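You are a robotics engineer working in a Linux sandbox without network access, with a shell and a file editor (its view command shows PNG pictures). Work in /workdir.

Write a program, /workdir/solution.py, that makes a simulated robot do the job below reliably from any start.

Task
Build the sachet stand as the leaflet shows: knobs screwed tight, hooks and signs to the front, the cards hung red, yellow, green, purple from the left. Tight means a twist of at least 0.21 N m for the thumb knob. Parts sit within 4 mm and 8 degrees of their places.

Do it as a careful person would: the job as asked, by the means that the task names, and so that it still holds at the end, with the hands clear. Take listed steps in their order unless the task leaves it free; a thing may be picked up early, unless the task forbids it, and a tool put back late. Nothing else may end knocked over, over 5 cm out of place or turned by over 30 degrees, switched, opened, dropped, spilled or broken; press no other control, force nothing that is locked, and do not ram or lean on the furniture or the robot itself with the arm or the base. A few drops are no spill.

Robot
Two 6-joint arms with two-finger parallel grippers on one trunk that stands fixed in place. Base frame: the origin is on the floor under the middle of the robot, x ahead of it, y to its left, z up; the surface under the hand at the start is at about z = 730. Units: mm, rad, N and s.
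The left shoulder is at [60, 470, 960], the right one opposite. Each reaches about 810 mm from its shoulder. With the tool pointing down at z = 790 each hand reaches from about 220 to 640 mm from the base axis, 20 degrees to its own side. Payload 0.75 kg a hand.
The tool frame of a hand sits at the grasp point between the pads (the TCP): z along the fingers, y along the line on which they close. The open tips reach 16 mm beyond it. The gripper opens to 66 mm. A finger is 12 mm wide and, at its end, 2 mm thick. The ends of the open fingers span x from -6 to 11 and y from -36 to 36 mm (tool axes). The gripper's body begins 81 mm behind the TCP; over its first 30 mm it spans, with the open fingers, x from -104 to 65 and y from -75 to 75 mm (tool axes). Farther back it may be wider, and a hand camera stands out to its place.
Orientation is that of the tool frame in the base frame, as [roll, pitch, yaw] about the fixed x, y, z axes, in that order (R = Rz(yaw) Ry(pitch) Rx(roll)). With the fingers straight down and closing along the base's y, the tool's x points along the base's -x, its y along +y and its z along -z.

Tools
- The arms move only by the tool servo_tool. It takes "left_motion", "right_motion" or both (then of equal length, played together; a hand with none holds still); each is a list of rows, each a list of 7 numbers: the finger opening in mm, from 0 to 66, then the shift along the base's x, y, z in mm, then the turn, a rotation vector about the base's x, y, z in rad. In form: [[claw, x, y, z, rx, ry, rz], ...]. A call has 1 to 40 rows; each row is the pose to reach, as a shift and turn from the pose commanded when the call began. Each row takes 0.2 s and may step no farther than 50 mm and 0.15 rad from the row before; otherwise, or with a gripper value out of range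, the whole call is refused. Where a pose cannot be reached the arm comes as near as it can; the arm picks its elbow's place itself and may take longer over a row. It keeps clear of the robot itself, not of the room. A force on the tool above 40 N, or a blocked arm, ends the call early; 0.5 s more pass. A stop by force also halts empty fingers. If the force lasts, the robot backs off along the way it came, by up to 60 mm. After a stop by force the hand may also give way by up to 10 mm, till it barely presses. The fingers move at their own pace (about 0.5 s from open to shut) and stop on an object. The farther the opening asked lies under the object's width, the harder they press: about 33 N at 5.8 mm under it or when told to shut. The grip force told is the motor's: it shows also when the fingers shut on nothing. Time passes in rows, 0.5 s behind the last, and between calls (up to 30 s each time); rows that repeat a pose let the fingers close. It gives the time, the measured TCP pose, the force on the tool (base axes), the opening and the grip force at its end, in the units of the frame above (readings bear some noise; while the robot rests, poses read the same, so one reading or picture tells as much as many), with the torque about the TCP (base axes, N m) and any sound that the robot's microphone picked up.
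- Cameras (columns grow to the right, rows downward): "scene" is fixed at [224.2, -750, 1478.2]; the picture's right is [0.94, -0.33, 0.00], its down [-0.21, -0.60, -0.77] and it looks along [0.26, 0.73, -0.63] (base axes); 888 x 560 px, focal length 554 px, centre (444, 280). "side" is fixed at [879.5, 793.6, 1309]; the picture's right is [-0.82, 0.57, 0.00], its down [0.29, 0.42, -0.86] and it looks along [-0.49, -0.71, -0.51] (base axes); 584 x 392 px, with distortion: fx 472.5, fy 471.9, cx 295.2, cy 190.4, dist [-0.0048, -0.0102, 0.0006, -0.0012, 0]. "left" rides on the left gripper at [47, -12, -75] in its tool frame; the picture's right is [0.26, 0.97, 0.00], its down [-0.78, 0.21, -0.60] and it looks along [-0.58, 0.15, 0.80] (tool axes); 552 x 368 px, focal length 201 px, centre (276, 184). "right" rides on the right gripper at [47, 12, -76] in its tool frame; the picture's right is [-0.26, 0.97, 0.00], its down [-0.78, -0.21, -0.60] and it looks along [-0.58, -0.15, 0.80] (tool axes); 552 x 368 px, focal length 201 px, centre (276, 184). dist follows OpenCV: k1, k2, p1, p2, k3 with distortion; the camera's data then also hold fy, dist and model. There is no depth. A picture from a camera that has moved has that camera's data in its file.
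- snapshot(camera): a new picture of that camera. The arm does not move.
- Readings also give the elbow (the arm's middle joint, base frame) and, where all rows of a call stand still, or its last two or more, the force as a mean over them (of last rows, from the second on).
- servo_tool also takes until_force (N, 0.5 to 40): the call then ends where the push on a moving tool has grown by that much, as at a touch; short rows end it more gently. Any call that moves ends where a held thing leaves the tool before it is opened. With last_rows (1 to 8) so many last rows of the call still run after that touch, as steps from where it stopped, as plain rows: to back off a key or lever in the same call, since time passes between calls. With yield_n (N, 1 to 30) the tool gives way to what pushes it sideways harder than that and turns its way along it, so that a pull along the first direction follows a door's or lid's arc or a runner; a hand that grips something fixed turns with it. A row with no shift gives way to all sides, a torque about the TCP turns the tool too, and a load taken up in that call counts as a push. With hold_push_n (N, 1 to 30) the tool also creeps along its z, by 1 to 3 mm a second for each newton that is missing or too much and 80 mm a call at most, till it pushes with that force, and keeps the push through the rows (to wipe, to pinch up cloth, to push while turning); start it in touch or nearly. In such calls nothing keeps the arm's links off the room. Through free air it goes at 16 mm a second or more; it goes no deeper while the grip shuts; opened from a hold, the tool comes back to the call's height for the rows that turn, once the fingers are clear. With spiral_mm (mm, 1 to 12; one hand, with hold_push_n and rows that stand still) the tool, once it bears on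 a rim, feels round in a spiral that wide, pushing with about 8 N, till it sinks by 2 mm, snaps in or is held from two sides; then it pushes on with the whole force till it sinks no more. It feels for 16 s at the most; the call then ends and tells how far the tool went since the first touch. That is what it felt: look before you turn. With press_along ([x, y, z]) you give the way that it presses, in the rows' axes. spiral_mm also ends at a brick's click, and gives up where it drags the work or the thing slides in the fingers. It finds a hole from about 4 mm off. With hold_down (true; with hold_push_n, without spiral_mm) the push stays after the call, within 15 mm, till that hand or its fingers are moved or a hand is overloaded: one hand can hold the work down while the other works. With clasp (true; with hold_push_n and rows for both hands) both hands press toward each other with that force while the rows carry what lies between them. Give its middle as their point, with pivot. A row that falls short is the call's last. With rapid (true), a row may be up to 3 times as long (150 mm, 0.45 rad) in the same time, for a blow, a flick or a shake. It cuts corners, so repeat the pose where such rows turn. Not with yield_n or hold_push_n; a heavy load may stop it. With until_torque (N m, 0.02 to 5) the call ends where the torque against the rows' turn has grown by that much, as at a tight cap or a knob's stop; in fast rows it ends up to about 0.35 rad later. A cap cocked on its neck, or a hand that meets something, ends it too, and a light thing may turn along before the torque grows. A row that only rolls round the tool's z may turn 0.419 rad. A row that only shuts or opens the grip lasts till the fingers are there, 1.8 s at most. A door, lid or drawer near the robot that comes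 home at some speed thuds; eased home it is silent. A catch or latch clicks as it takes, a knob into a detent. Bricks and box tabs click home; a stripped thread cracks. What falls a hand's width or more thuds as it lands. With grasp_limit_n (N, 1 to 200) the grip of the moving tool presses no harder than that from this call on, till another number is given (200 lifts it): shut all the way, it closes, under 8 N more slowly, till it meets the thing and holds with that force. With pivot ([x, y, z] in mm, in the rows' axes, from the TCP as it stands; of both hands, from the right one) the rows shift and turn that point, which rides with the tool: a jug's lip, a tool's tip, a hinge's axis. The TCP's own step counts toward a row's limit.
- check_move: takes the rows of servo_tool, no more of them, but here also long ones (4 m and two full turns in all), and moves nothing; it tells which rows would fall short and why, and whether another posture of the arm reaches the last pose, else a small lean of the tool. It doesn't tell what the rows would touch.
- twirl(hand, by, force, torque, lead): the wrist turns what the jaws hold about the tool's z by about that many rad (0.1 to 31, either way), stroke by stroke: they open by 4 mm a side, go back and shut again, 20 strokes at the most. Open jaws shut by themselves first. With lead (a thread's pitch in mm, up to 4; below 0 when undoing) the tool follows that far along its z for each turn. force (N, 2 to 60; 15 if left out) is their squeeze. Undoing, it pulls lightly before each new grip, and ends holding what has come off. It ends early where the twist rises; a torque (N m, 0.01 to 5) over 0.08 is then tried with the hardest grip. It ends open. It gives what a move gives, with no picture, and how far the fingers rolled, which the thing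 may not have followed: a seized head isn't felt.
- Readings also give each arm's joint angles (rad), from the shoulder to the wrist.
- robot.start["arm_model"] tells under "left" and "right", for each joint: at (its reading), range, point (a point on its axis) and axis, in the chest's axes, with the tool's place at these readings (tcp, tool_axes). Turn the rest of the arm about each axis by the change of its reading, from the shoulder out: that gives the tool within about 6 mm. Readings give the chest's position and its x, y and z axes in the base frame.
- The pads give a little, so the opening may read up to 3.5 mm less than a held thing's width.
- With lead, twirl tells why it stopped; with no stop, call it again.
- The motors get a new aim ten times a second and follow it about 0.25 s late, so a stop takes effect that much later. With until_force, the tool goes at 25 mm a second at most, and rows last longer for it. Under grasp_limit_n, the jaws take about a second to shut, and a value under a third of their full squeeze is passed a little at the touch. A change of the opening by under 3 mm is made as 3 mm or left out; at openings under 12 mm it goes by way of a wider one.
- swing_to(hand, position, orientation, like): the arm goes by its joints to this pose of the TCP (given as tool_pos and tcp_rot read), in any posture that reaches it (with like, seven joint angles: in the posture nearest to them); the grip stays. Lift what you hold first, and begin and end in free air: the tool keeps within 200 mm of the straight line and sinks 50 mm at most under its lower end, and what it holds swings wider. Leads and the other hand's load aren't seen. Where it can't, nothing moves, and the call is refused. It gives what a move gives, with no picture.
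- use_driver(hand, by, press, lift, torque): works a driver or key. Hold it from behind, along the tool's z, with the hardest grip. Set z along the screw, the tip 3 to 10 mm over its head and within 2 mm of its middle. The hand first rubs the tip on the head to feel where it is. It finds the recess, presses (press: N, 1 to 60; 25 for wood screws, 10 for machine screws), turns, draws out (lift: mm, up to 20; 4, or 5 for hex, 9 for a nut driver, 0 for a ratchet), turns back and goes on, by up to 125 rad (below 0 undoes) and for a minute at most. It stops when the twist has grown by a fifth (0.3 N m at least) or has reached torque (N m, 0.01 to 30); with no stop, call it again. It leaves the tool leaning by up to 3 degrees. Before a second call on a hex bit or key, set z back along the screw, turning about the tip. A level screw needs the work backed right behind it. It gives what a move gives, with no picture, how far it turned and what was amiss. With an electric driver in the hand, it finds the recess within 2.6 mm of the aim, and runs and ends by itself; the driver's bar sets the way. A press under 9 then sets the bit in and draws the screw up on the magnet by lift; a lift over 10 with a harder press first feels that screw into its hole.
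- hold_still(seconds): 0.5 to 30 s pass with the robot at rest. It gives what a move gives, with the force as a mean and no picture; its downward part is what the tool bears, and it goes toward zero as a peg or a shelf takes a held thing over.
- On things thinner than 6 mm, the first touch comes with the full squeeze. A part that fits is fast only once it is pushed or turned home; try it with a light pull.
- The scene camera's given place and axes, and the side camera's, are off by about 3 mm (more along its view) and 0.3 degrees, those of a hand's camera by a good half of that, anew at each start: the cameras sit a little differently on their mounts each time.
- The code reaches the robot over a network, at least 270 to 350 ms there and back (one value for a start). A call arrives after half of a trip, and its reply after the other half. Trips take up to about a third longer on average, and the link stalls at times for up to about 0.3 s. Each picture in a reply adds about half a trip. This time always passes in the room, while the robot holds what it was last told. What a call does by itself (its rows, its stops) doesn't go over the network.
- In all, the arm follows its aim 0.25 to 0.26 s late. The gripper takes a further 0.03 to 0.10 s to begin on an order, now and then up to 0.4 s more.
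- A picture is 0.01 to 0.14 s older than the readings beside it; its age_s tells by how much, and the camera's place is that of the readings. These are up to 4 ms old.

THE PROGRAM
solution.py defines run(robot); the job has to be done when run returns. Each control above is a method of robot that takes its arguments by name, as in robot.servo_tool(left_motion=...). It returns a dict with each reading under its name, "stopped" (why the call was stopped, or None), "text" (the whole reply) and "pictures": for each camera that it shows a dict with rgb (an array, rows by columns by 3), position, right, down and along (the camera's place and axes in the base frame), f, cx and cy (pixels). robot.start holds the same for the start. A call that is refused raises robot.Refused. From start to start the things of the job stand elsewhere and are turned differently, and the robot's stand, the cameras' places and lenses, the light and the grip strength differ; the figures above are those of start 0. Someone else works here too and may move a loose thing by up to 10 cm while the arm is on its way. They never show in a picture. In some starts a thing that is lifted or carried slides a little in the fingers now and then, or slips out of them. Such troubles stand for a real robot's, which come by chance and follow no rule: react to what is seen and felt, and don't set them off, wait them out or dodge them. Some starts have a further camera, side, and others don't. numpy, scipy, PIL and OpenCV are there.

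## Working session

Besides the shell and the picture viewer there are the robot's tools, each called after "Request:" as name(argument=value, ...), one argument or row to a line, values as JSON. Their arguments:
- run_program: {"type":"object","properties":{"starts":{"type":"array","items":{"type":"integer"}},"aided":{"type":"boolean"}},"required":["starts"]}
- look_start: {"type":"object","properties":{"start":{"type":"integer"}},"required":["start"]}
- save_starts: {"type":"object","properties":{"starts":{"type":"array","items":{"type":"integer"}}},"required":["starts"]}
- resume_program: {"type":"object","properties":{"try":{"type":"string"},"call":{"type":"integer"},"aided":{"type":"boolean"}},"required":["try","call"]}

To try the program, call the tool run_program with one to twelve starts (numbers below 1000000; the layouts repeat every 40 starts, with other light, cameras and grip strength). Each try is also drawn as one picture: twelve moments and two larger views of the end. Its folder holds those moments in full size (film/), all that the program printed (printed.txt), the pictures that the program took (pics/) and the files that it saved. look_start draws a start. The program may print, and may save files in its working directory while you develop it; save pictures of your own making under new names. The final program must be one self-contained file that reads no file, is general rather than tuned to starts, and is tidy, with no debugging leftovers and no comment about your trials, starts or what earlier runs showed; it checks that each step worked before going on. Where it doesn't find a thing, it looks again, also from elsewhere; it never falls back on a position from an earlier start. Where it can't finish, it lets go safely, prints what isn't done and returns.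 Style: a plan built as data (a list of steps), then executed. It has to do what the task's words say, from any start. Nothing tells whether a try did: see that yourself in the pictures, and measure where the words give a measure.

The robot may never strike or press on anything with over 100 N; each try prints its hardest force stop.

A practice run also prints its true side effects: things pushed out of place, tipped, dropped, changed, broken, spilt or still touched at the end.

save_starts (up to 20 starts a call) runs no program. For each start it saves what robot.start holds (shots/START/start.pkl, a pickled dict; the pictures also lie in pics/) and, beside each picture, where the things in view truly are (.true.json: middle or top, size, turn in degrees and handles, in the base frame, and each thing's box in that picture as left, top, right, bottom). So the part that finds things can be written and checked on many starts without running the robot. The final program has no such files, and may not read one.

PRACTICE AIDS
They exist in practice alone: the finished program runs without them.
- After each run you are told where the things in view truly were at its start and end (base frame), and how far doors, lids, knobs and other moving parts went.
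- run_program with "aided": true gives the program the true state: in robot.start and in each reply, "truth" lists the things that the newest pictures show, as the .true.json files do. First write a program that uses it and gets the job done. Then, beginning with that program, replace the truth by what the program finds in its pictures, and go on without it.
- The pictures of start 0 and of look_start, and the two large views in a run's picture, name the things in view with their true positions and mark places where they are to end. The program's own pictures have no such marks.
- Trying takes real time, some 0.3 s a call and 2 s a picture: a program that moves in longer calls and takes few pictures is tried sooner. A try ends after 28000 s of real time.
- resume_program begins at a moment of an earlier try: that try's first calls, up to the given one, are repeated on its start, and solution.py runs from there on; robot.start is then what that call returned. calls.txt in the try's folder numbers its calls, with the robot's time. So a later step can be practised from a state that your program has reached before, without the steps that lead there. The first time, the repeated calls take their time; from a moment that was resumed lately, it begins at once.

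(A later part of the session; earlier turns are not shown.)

```bash
cd /workdir; cat src/i_find.py
```

```text
# ---------------------------------------------------------------- finding things

GAZE = unit([0, -0.33, 1])
VIEWS = [f"view {i}" for i in range(4)]
NUDGE = spread(7, 0, 0, 1.8)


@dataclass
class Rest:
    """One way for a thing to lie: its turn, the height of its middle over the table, and the doubt about both."""
    attitude: np.ndarray
    height: float
    lift: float = 0.1
    tilts: tuple = (0.05, 0.05)
    yaws: tuple = (-180, 180)


LEVEL = np.eye(3)
RESTS = {
    "foot": [Rest(LEVEL, 25)],
    "left tray": [Rest(LEVEL, 21.5, yaws=(-125, -55))],
    "right tray": [Rest(LEVEL, 19, yaws=(-125, -55))],
    "bar": [Rest(LEVEL, 18, 5, (13, 2.5))],
    "knob": [Rest(LEVEL, 16, 0.3, (0.5, 0.5), (0, 45))],
    "post": [Rest(Rx(np.pi / 2), 14, 4, (2, 3))],
    "plate": [], "header": [], "card": [],
    "hook": [Rest(Rx(rad(12)), 17, 3, (6, 2)), Rest(Ry(rad(95)), 17, 5, (6, 8)), Rest(Ry(rad(-95)), 17, 5, (6, 8))]}


@dataclass(eq=False)
class Guess:
    """A pose on a parent, and its doubt in the axes of another pose; the picture is the one that it was found in."""
    parent: str
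    base: np.ndarray
    doubt: np.ndarray
    about: np.ndarray = field(default_factory=pose)
    picture: Picture = None


@dataclass
class Suspicion:
    """That a thing has made about this move, with this doubt in the axes of a pose; both are given in its own frame."""
    doubt: np.ndarray
    about: np.ndarray = field(default_factory=pose)
    move: np.ndarray = field(default_factory=pose)
    margin: float = 0.11

    def raise_about(self, estimate, name):
        estimate.frames[name].base = estimate.frames[name].base @ self.move
        estimate.loosen(name, self.doubt, self.about)


Outlook = namedtuple("Outlook", "cost hand pose way", defaults=(None, None, None))
Trial = namedtuple("Trial", "merit verdicts guess pose state")
cost_of = merit_of = itemgetter(0)


def slants(tilts, apart):
    """Directions that lean from straight down by these degrees, all round."""
    return [Rz(rad(toward)) @ Ry(-rad(tilt)) @ -Z for tilt in tilts for toward in range(0, 360, apart)]


def kind_of(name):
    return next((word for word in name.split() if word in RESTS), name)


def middle_of(name):
    points = corners(SHAPES[name].boxes).reshape(-1, 3)
    return (points.min(0) + points.max(0)) / 2


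def discrepancy(name, A, B):
    """How far apart two poses put a thing; a knob looks the same turned, and so does a post."""
    probes = corners(SHAPES[name].boxes[:1])[0] if kind_of(name) != "hook" else WIRE
    probes = probes * (Z if kind_of(name) in ("knob", "post") else 1)
    return norm(apply(A, probes) - apply(B, probes), axis=1).max()


def sweep(picture, eye, name, rest, centre, reach):
    """Scores a thing's colours and edges against a picture at every place and yaw of a patch of table; gives the best."""
    shape, middle, back = SHAPES[name], middle_of(name), inv(eye)
    size = norm(corners(shape.boxes)[..., :2] - middle[:2], axis=2).max()
    step = float(np.clip(size / 25 + 1.2, 2.5, 9))
    grid = np.stack(np.meshgrid(*(np.arange(-r, r + 1, step) for r in np.broadcast_to(reach, 2)), [0]), -1).reshape(-1, 3)
    shifts, centre = (grid @ back[:3, :3].T).astype(np.float32), np.r_[centre[:2], TABLE + rest.height]
    scale = max(0.6 * step * picture.f / norm(centre - eye[:3, 3]), 1.3)
    kinds, paints = np.unique(shape.samples[:, 12].astype(int)), np.unique(shape.spots[:, 6].astype(int))
    nearness = np.exp(-0.5 * (np.arange(256) / 4 / scale) ** 2) - 0.35
    layers = [(100 * nearness).astype(np.int8)[picture.edge_distance(MATERIALS[m], b)]
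              for m in kinds for b in range(DIRECTIONS)]
    layers += [(100 * cv2.dilate(picture.material(MATERIALS[m]), None) - 60).astype(np.int8) for m in paints]
    layers = np.stack([np.pad(layers.pop(0) * (picture.blocked == 0), 1) for _ in range(len(layers))])
    (width, height), random, found = picture.size + 2, np.random.default_rng(0), []

    def read(points, alive, first, tangents=None):
        """Reads a layer at each point; for an edge's point, the one so much farther on as its direction asks."""
        points = points.astype(np.float32) + shifts[alive, None]
        u, v = (points[..., k] / np.maximum(points[..., 2], 10) for k in (0, 1))
        column = np.clip(u * picture.f + picture.centre[0] + 1.5, 0, width - 1).astype(np.int32)
        row = np.clip(v * picture.f + picture.centre[1] + 1.5, 0, height - 1).astype(np.int32)
        if tangents is not None:
            angle = np.arctan2(u * tangents[2] - tangents[0], tangents[1] - v * tangents[2])
            first = first + (angle * DIRECTIONS / 2 / np.pi + DIRECTIONS + 0.5).astype(np.int32) % DIRECTIONS
        return layers.ravel()[(first * height + row) * width + column] / 100

    for yaw in np.arange(*rad(rest.yaws), 1.4 * step / size):
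        R = Rz(yaw) @ rest.attitude
        T = pose(centre - R @ middle, R)
        C, alive, scores = back @ T, np.arange(len(grid)), np.zeros(len(grid))
        spots, s = shape.turned_to(inv(C)[:3, 3]), facing(picture, name, shape, C)
        if len(spots):
            first = len(kinds) * DIRECTIONS + np.searchsorted(paints, spots[:, 6])
            scores += 0.6 * read(apply(C, spots[:, :3]), alive, first).mean(1)
            alive = np.flatnonzero(scores > min(scores.max() - 0.2, np.percentile(scores, 97)))
        s = s.only(~hidden(inv(C)[:3, 3], s.points, shape.solids))
        s = s.only(random.permutation(len(s.points))[:130])
        weights = s.weights * np.where(s.outline, 1, 0.4)
        for some in (slice(20), slice(20, None)):
            tangents = (s.tangents[some] @ C[:3, :3].T * s.sides[some, None]).astype(np.float32).T
            first = np.searchsorted(kinds, s.materials[some]) * DIRECTIONS
            scores[alive] += read(apply(C, s.points[some]), alive, first, tangents) @ weights[some] / weights.sum()
            alive = alive[np.argsort(-scores[alive])[:len(alive) // 6 + 60]]
        found += [(scores[i], shifted(T, grid[i])) for i in alive[:40]]
    return found, step, size


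class Finding(Cell):
    refound, witness = None, ()

    def park(self, hand):
        """Takes a hand out of the other's way."""
        T = leaning((260, -400 * SIDE[hand], 1060))
        if norm(self.arms[hand].true_pose()[:3, 3] - T[:3, 3]) > 60:
            self.travel(hand, T)

    def strain(self, hand, T, gap, obstacles):
        """How ill a tool pose suits an arm; infinite where the arm cannot take it. The fingertips may come close."""
        arm = self.arms[hand]
        q = arm.solve(T)
        if joint_room(q) < 0.02 or q[2] < 0.42:
            return np.inf
        room = separation(arm.boxes(q, gap), obstacles)
        room[:len(SLACK)] += SLACK
        if room.min() < 3:
            return np.inf
        lacks = [(40, 0.3 - joint_room(q)), (300, 0.06 - joint_room(q)), (25, STRAIGHT - q[2]), (40, 0.75 - q[2]),
                 (10, 0.45 - q[4]), (0.6, 14 - room[2 * len(FINGER):].min()), (0.4, 8 - room.min())]
        return sum(weight * max(lack, 0) for weight, lack in lacks)

    def outlooks(self, hand, point, distance, way, cost):
        """The tool poses at which a hand's camera looks that way at a point, each with its cost."""
        arm, mount = self.arms[hand], self.estimate.frames[hand].base
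        level = Rotation.align_vectors([way], [mount[:3, :3] @ GAZE])[0].as_matrix()
        for roll in rad(np.arange(0, 360, 30)):
            R = turn(roll * way) @ level
            T = pose(point - distance * way - R @ mount[:3, 3], R)
            q = arm.solve(T)
            if joint_room(q) > 0.1:
                yield Outlook(cost + 3 * np.abs(q - arm.q).max(), hand, T, way)

    def easiest(self, outlooks, obstacles):
        """The outlook that costs least with its strain; it should keep well clear of its hand's obstacles."""
        best = Outlook(np.inf)
        for cost, hand, T, way in sorted(outlooks, key=cost_of):
            arm = self.arms[hand]
            if cost < best.cost and (room := self.clearance(hand, [arm.solve(T)], obstacles[hand])[0]) > 21:
                cost += 5 * max(35 - room, 0) + self.strain(hand, T, arm.gap, obstacles[hand])
                best = min(best, Outlook(cost, hand, T, way), key=cost_of)
        return best

    def vantage(self, point, distance, used, hands, wish):
        """Takes a hand's camera to where it sees a point from a direction not yet used."""
        outlooks = []
        for way in (-Z, *slants((18, 35, 50), 45)):
            cost = 0.3 * angle_between(way, wish) + sum(max(40 - angle_between(way, other), 0) for other in used)
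            outlooks += [outlook for hand in hands for outlook in self.outlooks(hand, point, distance, way, cost)]
        best = self.easiest(outlooks, {hand: self.obstacles(hand, [OTHER[hand]]) for hand in hands})
        if not best.hand:
            raise Trouble("no camera gets a view there")
        self.park(OTHER[best.hand])
        self.travel(best.hand, best.pose)
        return best

    def keep(self, picture):
        """Holds on to a picture for later searches; a hand's picture gets a frame of its own, where its camera was."""
        if picture.name in HANDS:
            names = [view.name for view in self.views if view.name not in self.grey]
            name = next((n for n in VIEWS if n not in names), None) or names[0]
            self.estimate.put(name, picture.name, np.eye(4), np.zeros(6))
            self.estimate.attach(name, None)
            picture.name = name
        self.views = [view for view in self.views if view.name != picture.name] + [picture]
        self.look(picture.name, self.things(), picture)

    def view(self, point, distance, used=(), hands=HANDS, wish=-Z):
        outlook = self.vantage(point, distance, used, hands, wish)
        self.keep(self.snap(outlook.hand))
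        return outlook.way

    def look_afresh(self):
        self.views = []
        for camera in self.overviews:
            self.keep(self.snap(camera))

    def lineage(self, name):
        """A thing and what it rests on, from the table up."""
        parent = self.estimate.frames[name].parent
        return (self.lineage(parent) if parent in SHAPES else []) + [name]

    def company(self, name):
        """A thing and all that rests on it."""
        return [name] + [n for n in self.things() if name in self.lineage(n)[:-1]]

    def surroundings(self, name):
        """The room that other things take; a tray or the foot would push the parts aside."""
        others = [n for n in self.things() if name not in self.lineage(n) and (n in BASES or name not in BASES)]
        return np.concatenate([TRUNK, *(placed(self.pose(n), SHAPES[n].boxes) for n in others)])

    def guesses(self, picture, name, centre, reach):
        """The likeliest few poses of a thing that differ from each other and leave room for the other things."""
        others, middle, found, out = self.surroundings(name), middle_of(name), [], []
        for rest in RESTS[kind_of(name)]:
            poses, step, size = sweep(picture, self.pose(picture.name), name, rest, centre, reach)
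            doubt = np.r_[0.6 * step, 0.6 * step, rest.lift, rad(rest.tilts), step / size]
            about = pose(middle, rest.attitude.T)
            found += [(score, Guess(None, T, doubt, about, picture), 3 * step, step + rest.lift) for score, T in poses]
        for score, guess, apart, overlap in sorted(found, key=lambda f: -f[0])[:400]:
            if len(out) < 4 and score > 0.05 and all(discrepancy(name, guess.base, other.base) > apart for other in out):
                if separation(placed(guess.base, SHAPES[name].boxes), others).min() > -2 - overlap:
                    out.append(guess)
        return out

    def evidence(self, picture, fit):
        """How well a picture bears the fitted things out by their edges and colours: above zero for them, below against."""
        colours = np.concatenate([self.estimate.likeness(picture, name, fit.step) for name in fit.counts])
        weight = min(len(colours), 8)
        share = (12 * fit.share + weight * colours.sum() / max(len(colours), 1)) / (12 + weight)
        return (share - 0.6) * np.sqrt(sum(fit.counts.values()))

    def judge(self, name, guess):
        """Takes a guess for true and fits it to the kept pictures; gives what each of them says to it."""
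        estimate, verdicts = self.estimate, []
        estimate.put(name, guess.parent, guess.base, np.zeros(6), SHAPES[name])
        estimate.loosen(name, guess.doubt, guess.about)
        if guess.picture in self.views:
            estimate.ride(name, guess.picture.name)
        for picture in sorted(self.views[::-1], key=lambda view: view is not guess.picture):
            fit = estimate.fit(picture, self.company(name))
            verdicts.append(self.evidence(picture, fit) * (0.6 if picture.name in self.grey else 1))
            if verdicts[-1] > 0:
                estimate.accept(fit)
            elif sum(verdicts) < -1:
                break
        return np.array(verdicts)

    def trial(self, name, guess):
        """Judges a guess and takes it back again. One that leaves no room for the other things counts for nothing."""
        before, verdicts = self.estimate.save(), self.judge(name, guess)
        if guess.picture and separation(placed(self.pose(name), SHAPES[name].boxes), self.surroundings(name)).min() < -6:
            verdicts = np.array([-2.0])
        trial = Trial(verdicts.sum() + 1.5 * bool(guess.parent), verdicts, guess, self.pose(name), self.estimate.save())
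        self.estimate.restore(before)
        return trial

    def decide(self, name, guesses, enough):
        """Keeps the guess that two pictures bear out better than any rival. Gives the best pose, and if it was kept.

        The bar has the same outline both ways round, so its best guess is tried the other way as well.
        """
        if name not in self.estimate.frames:
            self.estimate.put(name, None, np.eye(4), np.zeros(6), SHAPES[name])
            self.estimate.frames[name].shown = False
        if not guesses:
            return None, False
        trials = [self.trial(name, guess) for guess in guesses]
        guesses[:] = [trial.guess for trial in trials if trial.verdicts.sum() >= -1]
        if name == "bar":
            guess = max(trials, key=merit_of).guess
            trials.append(self.trial(name, replace(guess, base=guess.base @ pose(R=Rz(np.pi)))))
        merit, verdicts, _, T, after = max(trials, key=merit_of)
        rivals = [rival.merit for rival in trials if 9 < discrepancy(name, T, rival.pose)
                  and separation(placed(T, SHAPES[name].boxes), placed(rival.pose, SHAPES[name].boxes)).min() < 0]
        kept = merit > enough and (verdicts > 0.3).sum() > (enough > 2) and merit - max(rivals, default=0) > enough / 4
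        if kept:
            self.estimate.restore(after)
        return (T if merit > 1 else None), kept

    def locate(self, name, centre, reach, seats=()):
        """Finds a thing in one of some seats or anywhere in a patch of table, looking from elsewhere as long as in doubt."""
        guesses, searched, used = list(seats), [], []
        size = np.ptp(corners(SHAPES[name].boxes).reshape(-1, 3), axis=0).max()
        for attempt in range(6):
            best, kept = self.decide(name, guesses, 3.5) if attempt == 0 and seats else (None, False)
            if not kept:
                for view in self.views[::-1]:
                    if view not in searched and (size > 250 or view.name not in self.grey) and len(guesses) < 10:
                        guesses += self.guesses(view, name, centre, reach)
                        searched.append(view)
                best, kept = self.decide(name, guesses, 3.5 if attempt < 4 else 2)
            if kept:
                return
            aim = np.r_[centre[:2] + 0.5 * np.multiply(reach, ring(0, 0, attempt > 0, 3)[attempt % 3]), TABLE]
            aim = aim if best is None else apply(best, middle_of(name))
            used.append(self.view(aim, 240 + 0.5 * size if best is not None else 400, used, self.free_hands()))
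        raise Trouble(f"the {name} is not to be seen")

    def free_hands(self):
        return [hand for hand in HANDS if not self.arms[hand].held]

    def suspect(self, pictures, name, suspicions):
        """Adds much doubt about a thing where it then fits the pictures clearly better, as it does when it has shifted.

        A picture that the thing fits poorly in any case counts for little.
        """
        estimate, before, trials = self.estimate, self.estimate.save(), []
        for suspicion in (Suspicion(np.zeros(6), margin=0), *suspicions):
            suspicion.raise_about(estimate, name)
            doubted, fits = estimate.save(), []
            for picture in pictures:
                fits.append(estimate.fit(picture, self.company(name), 3 if trials else 1))
                if fits[-1].merit > 0.51:
                    estimate.accept(fits[-1])
            if not trials or self.in_touch(name):
                counts = [sum(fit.counts.values()) for fit in fits]
                trials.append(([fit.merit for fit in fits], counts, suspicion.margin, doubted))
            estimate.restore(before)
        merits, counts, margins, states = zip(*trials)
        merits = np.average(merits, 1, np.sqrt(np.min(counts, 0) + 0.01) * np.maximum(np.max(merits, 0) - 0.5, 0.03))
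        best = np.argmax(np.r_[merits[0], np.where(merits > 0.6, merits - margins, 0)[1:]])
        estimate.restore(states[best])
        return best > 0

    def in_touch(self, name):
        """A held thing has to be between the pads."""
        pads = [placed(arm.true_pose(), PADS) for arm in self.arms.values() if arm.held == name]
        return all(separation(placed(self.pose(name), SHAPES[name].boxes), pad).min() < 4 for pad in pads)

    def roll_call(self, picture):
        """Makes sure that a picture does not show a tray or the foot to have been moved."""
        estimate = self.estimate
        for name in sorted(set(BASES) & set(self.things()) - {self.refound}):
            T, here, before = self.pose(name), estimate.fit(picture, self.company(name)), estimate.save()
            if here.counts[name] < 30 or here.merit > 0.66:
                continue
            places = [(max(here.merit + 0.15, 0.66), 0.0)]
            for guess in self.guesses(picture, name, apply(T, middle_of(name)), 115):
                estimate.put(name, None, guess.base, np.zeros(6))
                estimate.loosen(name, guess.doubt, guess.about)
                there = estimate.fit(picture, self.company(name))
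                way = discrepancy(name, T, estimate.pose(name, there.step))
                places.append((there.merit * (there.counts[name] >= 30) - 0.05 * (way > 25), way))
                estimate.restore(before)
            if max(places)[1] > 25:
                raise Lost(name, "has been moved")
            if max(places)[1] and picture.name not in self.overviews:
                estimate.loosen(name, NUDGE)

    def borne_out(self, name, pictures):
        return sum(self.evidence(picture, self.estimate.fit(picture, self.company(name))) for picture in pictures)

    def verify(self, pictures, name, marks, doubt):
        """Fits a thing and its neighbours to pictures, and makes sure that it is there. A post's outline hides its turn."""
        doubt = np.r_[doubt[:5], doubt[5] * (kind_of(name) != "post")]
        self.suspect(pictures, name, [Suspicion(doubt, pose(middle_of(name), self.pose(name)[:3, :3].T))])
        for picture in pictures:
            self.look(picture.name, marks, picture)
        if self.borne_out(name, pictures) < -1.2 and name != self.refound:
            raise Lost(name)
        self.refound = None

    def settle_on_trays(self):
        """Loose parts that lie on a tray ride with it."""
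        for tray, name in product(TRAYS, set(self.things()) - set(BASES)):
            point = apply(self.estimate.relative(name, tray), middle_of(name)) - SHAPES[tray].boxes[0, 0]
            if not self.estimate.frames[name].parent and np.all(np.abs(point[:2]) < SHAPES[tray].boxes[0, 4, :2]):
                self.estimate.attach(name, tray)

    def refind(self, name):
        """Looks afresh for a thing, and for what it lay on, around the place where it was last known."""
        self.view(apply(self.pose(name), middle_of(name)), 340, (), self.free_hands())
        for thing in self.lineage(name):
            frame = self.estimate.frames[thing]
            seat = Guess(frame.parent, frame.base, spread(12, 0.05, 0.1, 4) if thing in BASES else spread(2, 1, 1, 2))
            if thing == name or self.borne_out(thing, self.views) < 1.5:
                self.locate(thing, apply(self.pose(thing), middle_of(thing)), 150, [seat])
        self.settle_on_trays()
        self.refound = name


# ---------------------------------------------------------------- the first look round

POST_RACK = [Guess("left tray", pose((x, 0, 8)), spread(0.4, 0.5, 0.1, 1)) for x in (-35, 35)]
HOOK_RACK = [Guess("left tray", pose((-30 + 48 * i, -155, 22), Rx(rad(3))), spread(0.4, 1.5, 0.4, 2)) for i in range(4)]
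CARD_RACK = [Guess("right tray", pose((x, 125, 8)), spread(0.5, 1, 0.1, 1)) for x in (-96, -32, 32, 96)]
SIGN_RACKS = {name: [Guess("right tray", pose((0, y, 8)), spread(0.4, 1, 0.1, 0.4))]
              for name, y in (("plate", -90), ("header", 0))}
TABLE_TOP = boxes_from([((150, 1200), (-1500, 1500), (TABLE - 60, TABLE))])
UNSEEN = boxes_from([((230, 1200), (-1500, 1500), (TABLE, 965)), ((560, 1200), (-1500, 1500), (TABLE, 1040))])
BASES = {"right tray": ((450, -380), (170, 230)), "left tray": ((450, 280), (170, 230)), "foot": ((450, -50), (210, 260))}


class Survey(Finding):
    def spot_on(self, name, x, y):
        return apply(self.pose(name), (x, y, 8))

    def forget(self, names):
        for name in set(names) & set(self.things()):
            self.estimate.frames[name].shown = False

    def find_bases(self):
        """Finds the trays and the foot, then the table's edge."""
        for hand in HANDS if self.things() else ():
            self.park(hand)
        self.forget(BASES)
        self.fixed = np.concatenate([TABLE_TOP, UNSEEN])
        self.look_afresh()
        for name, (centre, reach) in BASES.items():
            self.decide(name, [g for view in self.views for g in self.guesses(view, name, np.array(centre), reach)], 1.5)
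        for name in self.overviews + self.things():
            self.estimate.loosen(name, NUDGE if name in BASES else MOUNTING * (name in self.overviews))
        for hand, arm in self.arms.items():
            self.slide(hand, shifted(arm.true_pose(), (1065 - arm.true_pose()[2, 3]) * Z), 30)
        for (name, (centre, reach)), hands in zip(BASES.items(), (["right"], ["left"], HANDS)):
            known = name in self.things()
            self.view(apply(self.pose(name), middle_of(name)) if known else np.r_[centre, TABLE], 420, (), hands)
            seats = [Guess(None, self.pose(name), spread(12, 0.05, 0.1, 2))] if known else []
            self.locate(name, np.array(centre), reach, seats)
        self.find_edge()

    def find_edge(self):
        """Finds where the table ends before the trays, and keeps the arms from the leaflet and the rest of the table."""
        trays = np.array([corners(placed(self.pose(n), SHAPES[n].boxes[:1]))[0] for n in TRAYS])
        front, back, middle = trays[..., 0].min(), trays[..., 0].max(), trays[..., 1].mean()
        guesses = [Guess(None, pose((front - d, middle, TABLE)), [9, 0, 0.3, 0, 0, 0.01]) for d in (20, 45, 70)]
        before, trials = self.estimate.save(), []
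        for guess in guesses:
            trials.append((self.judge("edge", guess).sum(), self.pose("edge")[0, 3]))
            self.estimate.restore(before)
        merit, edge = max(trials)
        self.edge = min(edge, front - 10) if merit > 2 else front - 15
        self.fixed = np.concatenate([TABLE_TOP, boxes_from([
            ((back + 40, 1200), (middle - 280, middle + 280), (TABLE, 1020)),
            ((back + 170, 1200), (-1500, 1500), (TABLE, 1500)),
            ((edge, 1200), (-1500, trays[..., 1].min() - 70), (TABLE, 930)),
            ((edge, 1200), (trays[..., 1].max() + 260, 1500), (TABLE, 1100))])])

    def survey_right_tray(self):
        centre = self.spot_on("right tray", 0, 20)
        self.view(self.spot_on("right tray", 0, 90) + 60 * Z, 300, (), ["right"], X - Z)
        self.roll_call(self.views[-1])
        self.forget([*SIGN_RACKS, *(colour + " card" for colour in COLOURS)])
        for name, seats in SIGN_RACKS.items():
            self.locate(name, centre, 200, seats)
        for colour in COLOURS:
            self.locate(colour + " card", centre, 200, CARD_RACK)
        self.unsurveyed.discard("right tray")
        self.settle_on_trays()

    def survey_left_tray(self):
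        way = self.view(self.spot_on("left tray", 30, -130), 300, (), ["left"])
        self.view(self.spot_on("left tray", -30, -130), 320, [way], ["left"])
        self.roll_call(self.views[-1])
        self.forget(name for name in SHAPES if kind_of(name) in ("post", "hook", "knob", "bar"))
        for i, seat in enumerate(POST_RACK, 1):
            self.locate(f"post {i}", self.spot_on("left tray", 0, -60), 200, [seat])
        loose = [i for i, seat in enumerate(HOOK_RACK, 1) if not self.decide(f"hook {i}", [seat], 3.5)[1]]
        for i in (1, 2):
            self.locate(f"knob {i}", self.spot_on("left tray", 90, -30), 120)
        self.locate("bar", self.spot_on("left tray", -70, -110), (190, 120))
        for i in loose:
            name, seat = f"hook {i}", HOOK_RACK[i - 1]
            self.locate(name, apply(self.pose("left tray") @ seat.base, middle_of(name)), 120, [seat])
        self.unsurveyed.discard("left tray")
        self.settle_on_trays()
```

```bash
cd /workdir; cat src/f_estimate.py src/e_picture.py
```

```text
# ---------------------------------------------------------------- the estimate of where everything is

def spread(shift, tilt, lift=None, spin=None):
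    """Standard deviations of a pose (mm and degrees): along and about x and y, then along and about z."""
    lift, spin = shift if lift is None else lift, tilt if spin is None else spin
    return np.array([shift, shift, lift, rad(tilt), rad(tilt), rad(spin)])


@dataclass
class Frame:
    parent: str
    columns: slice
    base: np.ndarray
    shape: Shape = None
    shown: bool = True


@dataclass
class Sighting:
    """The edge samples of one thing that a picture can show."""
    name: str
    points: np.ndarray
    tangents: np.ndarray
    sides: np.ndarray
    outline: np.ndarray
    materials: np.ndarray
    weights: np.ndarray
    edges: np.ndarray

    def only(self, index):
        return Sighting(self.name, *(column[index] for column in list(vars(self).values())[1:]))


def facing(picture, name, shape, T):
    """A shape's edge samples, three pixels apart, that stand out when it has this pose in the camera's frame."""
    S = shape.samples
    points, tangents = apply(T, S[:, :3]), S[:, 3:6] @ T[:3, :3].T
    bulge = unit(np.cross(tangents, points)) * S[:, 13:14]
    points = points + bulge
    pixels = picture.project(points)
    along = picture.project(points + tangents) - pixels
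    normals = unit(along[:, ::-1] * [1, -1])
    widths = [((picture.project(points + 0.02 * (S[:, k:k + 3] @ T[:3, :3].T - 2 * bulge)) - pixels) * normals).sum(1) * 50
              for k in (6, 9)]
    narrow, wide = np.sort(np.abs(widths), 0)
    outline = (widths[0] * widths[1] > 0) | (narrow < 0.3)
    keep = np.diff(np.floor(np.cumsum(np.minimum(norm(along, axis=1) / 3, 1))), prepend=0) > 0
    return Sighting(name, apply(inv(T), points), S[:, 3:6], np.sign(widths[0] + widths[1]), outline, S[:, 12].astype(int),
                    S[:, 14], S[:, 15].astype(int)).only(keep & np.where(outline, wide > 1.0, narrow > 3.0))


def edge_numbers(sightings):
    return np.unique(np.concatenate([1000 * i + s.edges for i, s in enumerate(sightings)]), return_inverse=True)[1]


def edge_bias(picture, depth):
    """The variance in pixels of the error that all samples of one edge share."""
    return 0.3 ** 2 + (0.22 * picture.f / depth) ** 2


@dataclass
class Fit:
    """What a picture says: the correction, what remains unsure, and the share of each thing's edges that was found."""
    step: np.ndarray = None
    shrink: np.ndarray = None
    surprise: float = 0.0
    support: dict = field(default_factory=dict)
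    counts: dict = field(default_factory=dict)

    @property
    def share(self):
        return sum(self.support[n] * c for n, c in self.counts.items()) / max(1, sum(self.counts.values()))

    @property
    def merit(self):
        return self.share - 0.002 * self.surprise ** 2


class Estimate:
    """A tree of frames with one joint covariance, corrected by fitting the things' edges to pictures."""

    def __init__(self):
        self.frames, self.arms = {}, {}
        self.P = np.zeros((0, 0))
        self.random = np.random.default_rng(0)

    def grow(self, sigma):
        n = len(self.P)
        self.P = np.pad(self.P, (0, len(sigma)))
        self.P[n:, n:] = np.diag(np.square(sigma))
        return slice(n, n + len(sigma))

    def put(self, name, parent, base, sigma, shape=None):
        """Sets a frame down afresh, forgetting what was known about it."""
        if name not in self.frames:
            self.frames[name] = Frame(parent, self.grow(sigma), base.copy(), shape)
            return
        frame = self.frames[name]
        frame.parent, frame.base, frame.shape, frame.shown = parent, base.copy(), shape or frame.shape, True
        self.P[frame.columns] = self.P[:, frame.columns] = 0
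        self.loosen(name, sigma)

    def loosen(self, name, sigma, about=np.eye(4)):
        """Adds doubt about a frame, given in the axes of another pose in that frame."""
        c, A = self.frames[name].columns, adjoint(about)
        self.P[c, c] += A @ np.diag(np.square(sigma)) @ A.T

    def pose(self, name, step=None):
        if name is None:
            return np.eye(4)
        if name in self.arms:
            return self.arms[name].true_pose(step)
        frame = self.frames[name]
        T = self.pose(frame.parent, step) @ frame.base
        return T if step is None else T @ pose(step[frame.columns][:3], turn(step[frame.columns][3:]))

    def relative(self, name, to):
        return inv(self.pose(to)) @ self.pose(name)

    def twists(self, name):
        """How each unknown moves a frame, as twists in the base frame."""
        S = np.zeros((6, len(self.P)))
        while name is not None:
            if name in self.arms:
                S[:, self.arms[name].columns] = self.arms[name].twists()
                break
            S[:, self.frames[name].columns] = adjoint(self.pose(name))
            name = self.frames[name].parent
        return S

    def doubt(self, name, to, at=(0, 0, 0)):
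        """The covariance of a frame's point and turn against another frame, in base axes."""
        A = adjoint(pose(-apply(self.pose(name), at))) @ (self.twists(name) - self.twists(to))
        return A @ self.P @ A.T

    def attach(self, name, parent):
        """From now on the frame rides on another parent."""
        frame = self.frames[name]
        A = np.eye(len(self.P))
        A[frame.columns] = adjoint(inv(self.pose(name))) @ (self.twists(name) - self.twists(parent))
        frame.base, frame.parent = self.relative(name, parent), parent
        self.P = A @ self.P @ A.T

    def ride(self, name, camera):
        """A thing that was just found in a picture shares that camera's doubt, but for its height and its tilt."""
        c, A = self.frames[name].columns, np.eye(len(self.P))
        T, eye, S = self.pose(name), self.pose(camera)[:3, 3], self.twists(camera)
        move, ray = S[:3] + np.cross(S[3:].T, T[:3, 3]).T, T[:3, 3] - eye
        level = np.vstack([move - np.outer(ray / ray[2], move[2]), np.outer(Z, S[5])])
        A[c] += adjoint(pose(R=T[:3, :3].T)) @ level
        self.P = A @ self.P @ A.T

    def save(self):
        errors = [arm.errors.copy() for arm in self.arms.values()]
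        return self.P.copy(), {n: replace(f) for n, f in self.frames.items()}, errors

    def restore(self, saved):
        self.P, self.frames = saved[0].copy(), {n: replace(f) for n, f in saved[1].items()}
        for arm, errors in zip(self.arms.values(), saved[2]):
            arm.errors = errors.copy()

    def accept(self, fit):
        for frame in self.frames.values():
            frame.base = frame.base @ pose(fit.step[frame.columns][:3], turn(fit.step[frame.columns][3:]))
        for arm in self.arms.values():
            arm.errors += fit.step[arm.columns]
        self.P = self.P - fit.shrink
        self.P = (self.P + self.P.T) / 2

    def observe(self, A, misfit, sigma):
        """Takes in a direct measurement: A times the unknowns equals the misfit."""
        gain = self.P @ A.T @ np.linalg.inv(A @ self.P @ A.T + np.diag(np.square(sigma)))
        self.accept(Fit(gain @ misfit, gain @ A @ self.P))

    def visible(self, picture, name, points, step=None, skin=0.25):
        """Which of a thing's points lie in the picture, hidden neither by an arm nor by a thing; and their pixels."""
        eye = self.pose(picture.name, step)
        points = apply(inv(eye) @ self.pose(name, step), points)
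        pixels = picture.project(points)
        index = np.flatnonzero((points[:, 2] > 12) & np.all((pixels > 4) & (pixels < picture.size - 5), 1))
        cells = np.round(pixels[index]).astype(int)
        index = index[picture.blocked[cells[:, 1], cells[:, 0]] == 0]
        index = index[~hidden(eye[:3, 3], apply(eye, points[index]), BEAM.solids)]
        for other, frame in self.frames.items():
            if frame.shape and frame.shown and frame.shape.solids and len(index):
                back = inv(self.pose(other, step)) @ eye
                index = index[~hidden(back[:3, 3], apply(back, points[index]), frame.shape.solids, skin)]
        return index, pixels[index]

    def sighting(self, picture, name, step=None):
        s = facing(picture, name, self.frames[name].shape, inv(self.pose(picture.name, step)) @ self.pose(name, step))
        return s.only(self.visible(picture, name, s.points, step)[0])

    def likeness(self, picture, name, step=None):
        """For each of a thing's spots that the picture shows, how much it has the colour that it should."""
        spots = self.frames[name].shape.turned_to((inv(self.pose(name, step)) @ self.pose(picture.name, step))[:3, 3])
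        index, pixels = self.visible(picture, name, spots[:, :3], step, 2.1)
        materials = [MATERIALS[int(m)] for m in spots[index, 6]]
        return np.array([sample(picture.material(m), pixel[None])[0] for m, pixel in zip(materials, pixels)])

    def project(self, picture, sightings, step, moves):
        """Pixels, inward normals, depths and the pixels' derivatives for all samples."""
        eye, out = inv(self.pose(picture.name, step)), []
        for s in sightings:
            T = eye @ self.pose(s.name, step)
            p = apply(T, s.points)
            pixels = picture.project(p)
            normals = unit((picture.project(p + s.tangents @ T[:3, :3].T) - pixels)[:, ::-1] * [1, -1]) * s.sides[:, None]
            move = moves[s.name]
            dp = move[:3] + np.cross(move[3:].T, p[:, None, :]).transpose(0, 2, 1)
            depth = np.maximum(p[:, 2], 5)[:, None, None]
            slopes = picture.f / depth * (dp[:, :2] - p[:, :2, None] / depth * dp[:, 2:])
            out.append((pixels, normals, depth.ravel(), slopes))
        return [np.concatenate(column) for column in zip(*out)]

    def fit(self, picture, names, effort=1.0):
        """Searches the picture, as widely as the doubt asks, for the things' edges. Changes nothing."""
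        sightings = [s for s in (self.sighting(picture, n) for n in names) if len(s.points)]
        if sum(len(s.points) for s in sightings) < 8:
            return Fit(np.zeros(len(self.P)), 0 * self.P, 0.0, dict.fromkeys(names, 0.0), dict.fromkeys(names, 0))
        own, back = self.twists(picture.name), adjoint(inv(self.pose(picture.name)))
        A = {n: back @ (self.twists(n) - own) for n in names}
        stack = np.vstack([a * np.repeat([1, 100], 3)[:, None] for a in A.values()])
        values, vectors = np.linalg.eigh(stack @ self.P @ stack.T)
        gain = self.P @ stack.T @ (vectors[:, values > 1e-4] / np.sqrt(values[values > 1e-4]))
        moves = {n: a @ gain for n, a in A.items()}
        guesses = self.search(picture, sightings, gain, moves, effort)
        fits = [self.refine(picture, names, gain, moves, z) for z in guesses]
        return max(fits, key=lambda fit: fit.merit)

    def forecast(self, picture, names):
        """The covariance that a picture would leave if it showed the things' edges where they are expected."""
        sightings, back = [self.sighting(picture, n) for n in names], adjoint(inv(self.pose(picture.name)))
        moves = {n: back @ (self.twists(n) - self.twists(picture.name)) for n in names}
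        _, normals, depth, J = self.project(picture, sightings, None, moves)
        J, edge = np.einsum("ni,nik->nk", normals, J), edge_numbers(sightings)
        trust = np.concatenate([s.weights * np.where(s.outline, 1, 0.3) for s in sightings])
        w = trust / (1 + edge_bias(picture, depth) * np.bincount(edge, minlength=1)[edge])
        return np.linalg.solve(np.eye(len(self.P)) + self.P @ (J.T * w) @ J, self.P)

    def search(self, picture, sightings, gain, moves, effort):
        """A coarse search by distance to like edges; gives the best few distinct guesses."""
        size = gain.shape[1]
        pixels, normals, _, J = self.project(picture, sightings, None, moves)
        materials = np.concatenate([s.materials for s in sightings])
        weights = np.concatenate([s.weights * np.where(s.outline, 1, 0.4) for s in sightings])
        some = self.random.permutation(len(pixels))[:260]
        pixels, normals, J, materials, weights = (a[some] for a in (pixels, normals, J, materials, weights))
        across = np.einsum("ni,nik->nk", normals, J)
        values, axes = np.linalg.eigh(across.T @ across / len(some))
        reach = np.sqrt(np.maximum(values, 0))
        if size == 0 or reach.max() < 0.8:
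            return [np.zeros(size)]
        axes, reach = axes[:, reach > 0.25], reach[reach > 0.25]
        bins = np.round(np.arctan2(normals[:, 1], normals[:, 0]) * DIRECTIONS / (2 * np.pi)).astype(int) % DIRECTIONS
        keys, layer = np.unique(np.c_[materials, bins], axis=0, return_inverse=True)
        layers = np.stack([picture.edge_distance(MATERIALS[m], b) for m, b in keys])
        layers = np.where(picture.blocked > 0, 254, np.minimum(layers, 250))
        layers = np.pad(layers, ((0, 0), (1, 1), (1, 1)), constant_values=254)
        (width, height), layer = picture.size + 2, layer.ravel()
        slopes = (J @ axes).astype(np.float32)

        def score(zs, scale):
            if len(zs) > 1500:
                return np.concatenate([score(half, scale) for half in np.array_split(zs, 2)])
            z = zs.astype(np.float32)
            u = np.clip(pixels[:, 0] + 1.5 + z @ slopes[:, 0].T, 0, width - 1).astype(np.int32)
            v = np.clip(pixels[:, 1] + 1.5 + z @ slopes[:, 1].T, 0, height - 1).astype(np.int32)
            table = np.exp(-0.5 * (np.arange(256) / 4 / scale) ** 2).astype(np.float32)
            table[254] = 0.25
            nearness = table[layers.ravel()[(layer * height + v) * width + u]]
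            return nearness @ weights / weights.sum() - 0.004 * (zs ** 2).sum(1)

        def leaders(zs, scores, apart, most):
            chosen, order = [], np.argsort(-scores)[:400]
            while len(order) and len(chosen) < most:
                chosen.append(order[0])
                order = order[norm((zs[order] - zs[order[0]]) * reach, axis=1) > apart]
            return zs[chosen], scores[chosen]

        scale = float(np.clip(norm(reach) / 3.5, 1.5, 9))
        count = int(effort * np.clip(150 * np.prod(np.maximum(1.6 * reach / scale, 1)), 300, 5000))
        zs = np.vstack([np.zeros(len(reach)), 1.35 * self.random.standard_normal((count, len(reach)))])
        zs, scores = leaders(zs, score(zs, scale), scale, 24)
        while True:
            for shrink in (0.9, 0.5):
                jumps = self.random.standard_normal((len(zs), 36, len(reach))) * np.minimum(shrink * scale / reach, 0.7)
                jumps[:, 0] = 0
                tries = zs[:, None] + jumps
                scores = score(tries.reshape(-1, len(reach)), scale).reshape(len(zs), -1)
                zs, scores = tries[np.arange(len(zs)), scores.argmax(1)], scores.max(1)
            if scale <= 1.5:
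                break
            zs, scores = leaders(zs, scores, 0.7 * scale, max(8, len(zs) * 2 // 3))
            scale = max(1.5, scale * 0.62)
        zs, scores = leaders(zs, scores, 2.0, 3)
        return [axes @ z for z, s in zip(zs, scores) if s > scores[0] - 0.08]

    @staticmethod
    def match(picture, pixels, normals, materials, scale):
        """For each sample, the offset along its normal to the likeliest edge, and how clear that edge is."""
        span = int(2 * min(2.5 * scale, 8)) + 3
        offsets = np.arange(-span - 2, span + 3) / 2
        line = pixels[:, None] + offsets[:, None] * normals[:, None]
        sideways = (normals[:, ::-1] * [1, -1])[:, None]
        tones = sum(sample(picture.tone, line + k * sideways) for k in (-2.2, -0.75, 0.75, 2.2)) / 4
        strength = norm(tones[:, 3:-1] - tones[:, 1:-3], axis=2) + norm(tones[:, 4:] - tones[:, :-4], axis=2) / 2
        offsets, line = offsets[2:-2], line[:, 2:-2]
        likeness = np.ones_like(strength)
        for m in set(materials) - {0}:
            rows = materials == m
            near = picture.material(MATERIALS[m])
            likeness[rows] = np.maximum(*(sample(near, line[rows] + k * normals[rows, None]) for k in (1.5, 3.0)))
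        before, peak, after = strength[:, :-2], strength[:, 1:-1], strength[:, 2:]
        clear = ramp(peak, 0.008 + 0.55 * picture.noise, 0.03 + 1.6 * picture.noise) * (0.3 + 0.7 * likeness[:, 1:-1])
        clear *= (peak >= before) & (peak > after)
        merit = clear * np.sqrt(peak) * np.exp(-0.5 * (offsets[1:-1] / (1.3 * scale)) ** 2)
        best = np.arange(len(pixels)), merit.argmax(1)
        curve = np.minimum(before[best] - 2 * peak[best] + after[best], -1e-9)
        return offsets[1:-1][best[1]] + np.clip(0.25 * (before[best] - after[best]) / curve, -0.25, 0.25), clear[best]

    def refine(self, picture, names, gain, moves, z):
        """Gauss-Newton on the edges found near the guess."""
        size = len(z)
        sightings = [self.sighting(picture, n, gain @ z) for n in names]
        counts = {s.name: len(s.points) for s in sightings}
        if sum(counts.values()) < 8:
            return Fit(0 * gain @ z, 0 * self.P, 0.0, dict.fromkeys(names, 0.0), counts)
        materials, trust = (np.concatenate([getattr(s, k) for s in sightings]) for k in ("materials", "weights"))
        owner = np.repeat(np.arange(len(names)), list(counts.values()))
        edge = edge_numbers(sightings)
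        for scale in (2.5, 1.8, 1.3, 1.0, 0.9):
            pixels, normals, depth, J = self.project(picture, sightings, gain @ z, moves)
            offsets, clear = self.match(picture, pixels, normals, materials, scale)
            J = np.einsum("ni,nik->nk", normals, J)
            bias = edge_bias(picture, depth)
            width = np.sqrt((0.8 * scale) ** 2 + bias)
            change = np.zeros(size)
            for _ in range(3):
                rest = offsets - J @ change
                good = clear / (1 + (rest / width) ** 2) ** 2
                w = trust * good / (0.5 ** 2 + 0.5 * bias * np.bincount(edge, good)[edge])
                H = np.eye(size) + (J * w[:, None]).T @ J
                change = np.linalg.solve(H, J.T @ (w * offsets) - z)
            z = z + change
        found = (np.abs(offsets - J @ change) < 1.2 * width) * np.minimum(1.5 * clear, 1)
        support = {n: float(found[owner == i] @ trust[owner == i] / max(trust[owner == i].sum(), 1e-9))
                   for i, n in enumerate(names)}
        return Fit(gain @ z, gain @ (np.eye(size) - np.linalg.inv(H)) @ gain.T, float(norm(z)), support, counts)


# ---------------------------------------------------------------- pictures

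DIRECTIONS = 12
LOOKS = {
    "any": lambda r, b, light: np.ones_like(r),
    "blue": lambda r, b, light: ramp(b - r, 0.15, 0.3) * ramp(-r, 0.02, 0.09) * ramp(b, 0.04, 0.11),
    "wood": lambda r, b, light: (ramp(r - b, 0.2, 0.36) * ramp(r, 0.02, 0.08) * ramp(-r, -0.5, -0.38)
                                 * ramp(-b, 0.05, 0.15) * ramp(b, -0.95, -0.7)),
    "dark": lambda r, b, light: ramp(-light, -0.68, -0.48) * ramp(-np.abs(r - b), -0.55, -0.3),
    "white": lambda r, b, light: ramp(light, 0.6, 0.95) * ramp(-np.abs(r - b), -0.3, -0.15),
    "red": lambda r, b, light: ramp(r, 0.27, 0.42) * ramp(r + b, 0.05, 0.2) * ramp(-b, -0.18, -0.06),
    "yellow": lambda r, b, light: ramp(-b, 0.35, 0.5) * ramp(-b - 2.4 * r, -0.05, 0.1) * ramp(r, -0.1, 0),
    "green": lambda r, b, light: ramp(-r, 0.04, 0.13) * ramp(-b, 0.08, 0.2),
    "purple": lambda r, b, light: ramp(r, 0.04, 0.12) * ramp(b, 0.03, 0.12),
    "steel": lambda r, b, light: ramp(light, 0.3, 0.5) * ramp(-np.abs(r - b), -0.36, -0.2)}


def ramp(x, low, high):
    return np.clip((x - low) / (high - low), 0, 1)


def grey_level(rgb):
    """The colour that the neutral, well lit parts of a picture have."""
    pixels = cv2.blur(rgb, (5, 5))[::3, ::3].reshape(-1, 3).astype(float) + 1
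    bright = pixels.mean(1)
    pixels = pixels[(bright > np.percentile(bright, 55)) & (bright < np.percentile(bright, 96))]
    cast = np.zeros(2)
    for limit in (0.22, 0.12, 0.08):
        tint = np.log(pixels[:, [0, 2]] / pixels[:, [1]])
        near = norm(tint - cast, axis=1) < limit
        if near.sum() > 50:
            cast = np.median(tint[near], 0)
    return np.exp([cast[0], 0, cast[1]]) * np.percentile(pixels[:, 1], 70)


class Recent(dict):
    """Remembers the arrays that were last worked out, as far as they take little memory."""

    def recall(self, key, make):
        if key in self:
            self[key] = self.pop(key)
        else:
            self[key] = make()
            while sum(array.nbytes for array in self.values()) > 5e7:
                del self[next(iter(self))]
        return self[key]


class Picture:
    """One picture, with its colours told apart and its edges at hand."""
    recent = Recent()

    def __init__(self, name, data, grey):
        self.name, self.f = name, data["f"]
        self.centre = np.array([data["cx"], data["cy"]]) - 0.5
        rgb = np.ascontiguousarray(data["rgb"][..., :3])
        if "dist" in data:
            given = np.array([[data["f"], 0, self.centre[0]], [0, data.get("fy", self.f), self.centre[1]], [0, 0, 1]])
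            plain = np.array([[self.f, 0, self.centre[0]], [0, self.f, self.centre[1]], [0, 0, 1]])
            rgb = cv2.undistort(rgb, given, np.array(data["dist"], float), None, plain)
        self.rgb, self.grey, self.token = rgb, grey.astype(np.float32), object()
        self.size = np.array(rgb.shape[1::-1])
        self.tone = cv2.GaussianBlur((rgb / self.grey + 0.12) ** 0.6, (0, 0), 0.6)
        self.blocked = np.zeros(rgb.shape[:2], np.uint8)
        self.edges = None
        grain = np.abs(self.tone[2:, 2:] - self.tone[:-2, 2:])[::3, ::3]
        self.noise = max(float(np.percentile(norm(grain, axis=2), 45)), 0.006)

    def project(self, points):
        """Points in the camera's frame to pixels."""
        return points[..., :2] / np.maximum(points[..., 2:], 1.0) * self.f + self.centre

    def tints(self):
        """How much redder and how much bluer than green each pixel is, and how light."""
        colour = self.rgb / self.grey
        soft = np.log(cv2.GaussianBlur(colour, (0, 0), 0.9) + 0.05)
        light = cv2.GaussianBlur(colour.max(2), (0, 0), 0.7)
        return np.stack([soft[..., 0] - soft[..., 1], soft[..., 2] - soft[..., 1], light])

    def material(self, name):
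        """How much each pixel looks like that material, from 0 to 1."""
        return self.recent.recall((self.token, name), lambda: LOOKS[name](*self.recent.recall(self.token, self.tints)))

    def edge_distance(self, material, direction):
        """The distance to the nearest edge that has the material on the side of that direction."""
        direction %= DIRECTIONS // 2 if material == "any" else DIRECTIONS
        return self.recent.recall((self.token, material, direction), lambda: self.distances(material, direction))

    def distances(self, material, direction):
        if self.edges is None:
            soft = cv2.GaussianBlur(self.tone, (0, 0), 0.7)
            gx, gy = (cv2.Sobel(soft, cv2.CV_32F, *order, scale=1000 / 4) for order in ((1, 0), (0, 1)))
            level = 1000 * (0.022 + 1.1 * self.noise)
            rows, cols = np.nonzero(cv2.Canny(gx.astype(np.int16), gy.astype(np.int16), 0.6 * level, level, L2gradient=True))
            gx, gy = gx[rows, cols], gy[rows, cols]
            self.edges = rows, cols, 0.5 * np.arctan2(2 * (gx * gy).sum(1), (gx * gx - gy * gy).sum(1))
        rows, cols, angles = self.edges
        a = direction * 2 * np.pi / DIRECTIONS
        keep = (np.abs(np.cos(angles - a)) > 0.9) & (self.blocked[rows, cols] == 0)
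        pixels, step = np.c_[cols, rows][keep], np.array([np.cos(a), np.sin(a)])
        if material != "any" and len(pixels):
            near = self.material(material)
            pixels = pixels[np.maximum(sample(near, pixels + 1.5 * step), sample(near, pixels + 3 * step)) > 0.4]
        free = np.ones(self.blocked.shape, np.uint8)
        free[pixels[:, 1], pixels[:, 0]] = 0
        return (np.minimum(cv2.distanceTransform(free, cv2.DIST_L2, 3), 63) * 4).astype(np.uint8)


def sample(image, pixels):
    """The image at these (column, row) places, interpolated."""
    pixels = np.asarray(pixels, np.float32)
    count = pixels[..., 0].size
    padded = np.zeros((-(-count // 1000) * 1000 or 1000, 2), np.float32)
    padded[:count] = pixels.reshape(-1, 2)
    values = cv2.remap(image, padded.reshape(-1, 1000, 2), None, cv2.INTER_LINEAR, borderMode=cv2.BORDER_REPLICATE)
    return values.reshape(len(padded), -1)[:count].reshape(pixels.shape[:-1] + image.shape[2:])
```

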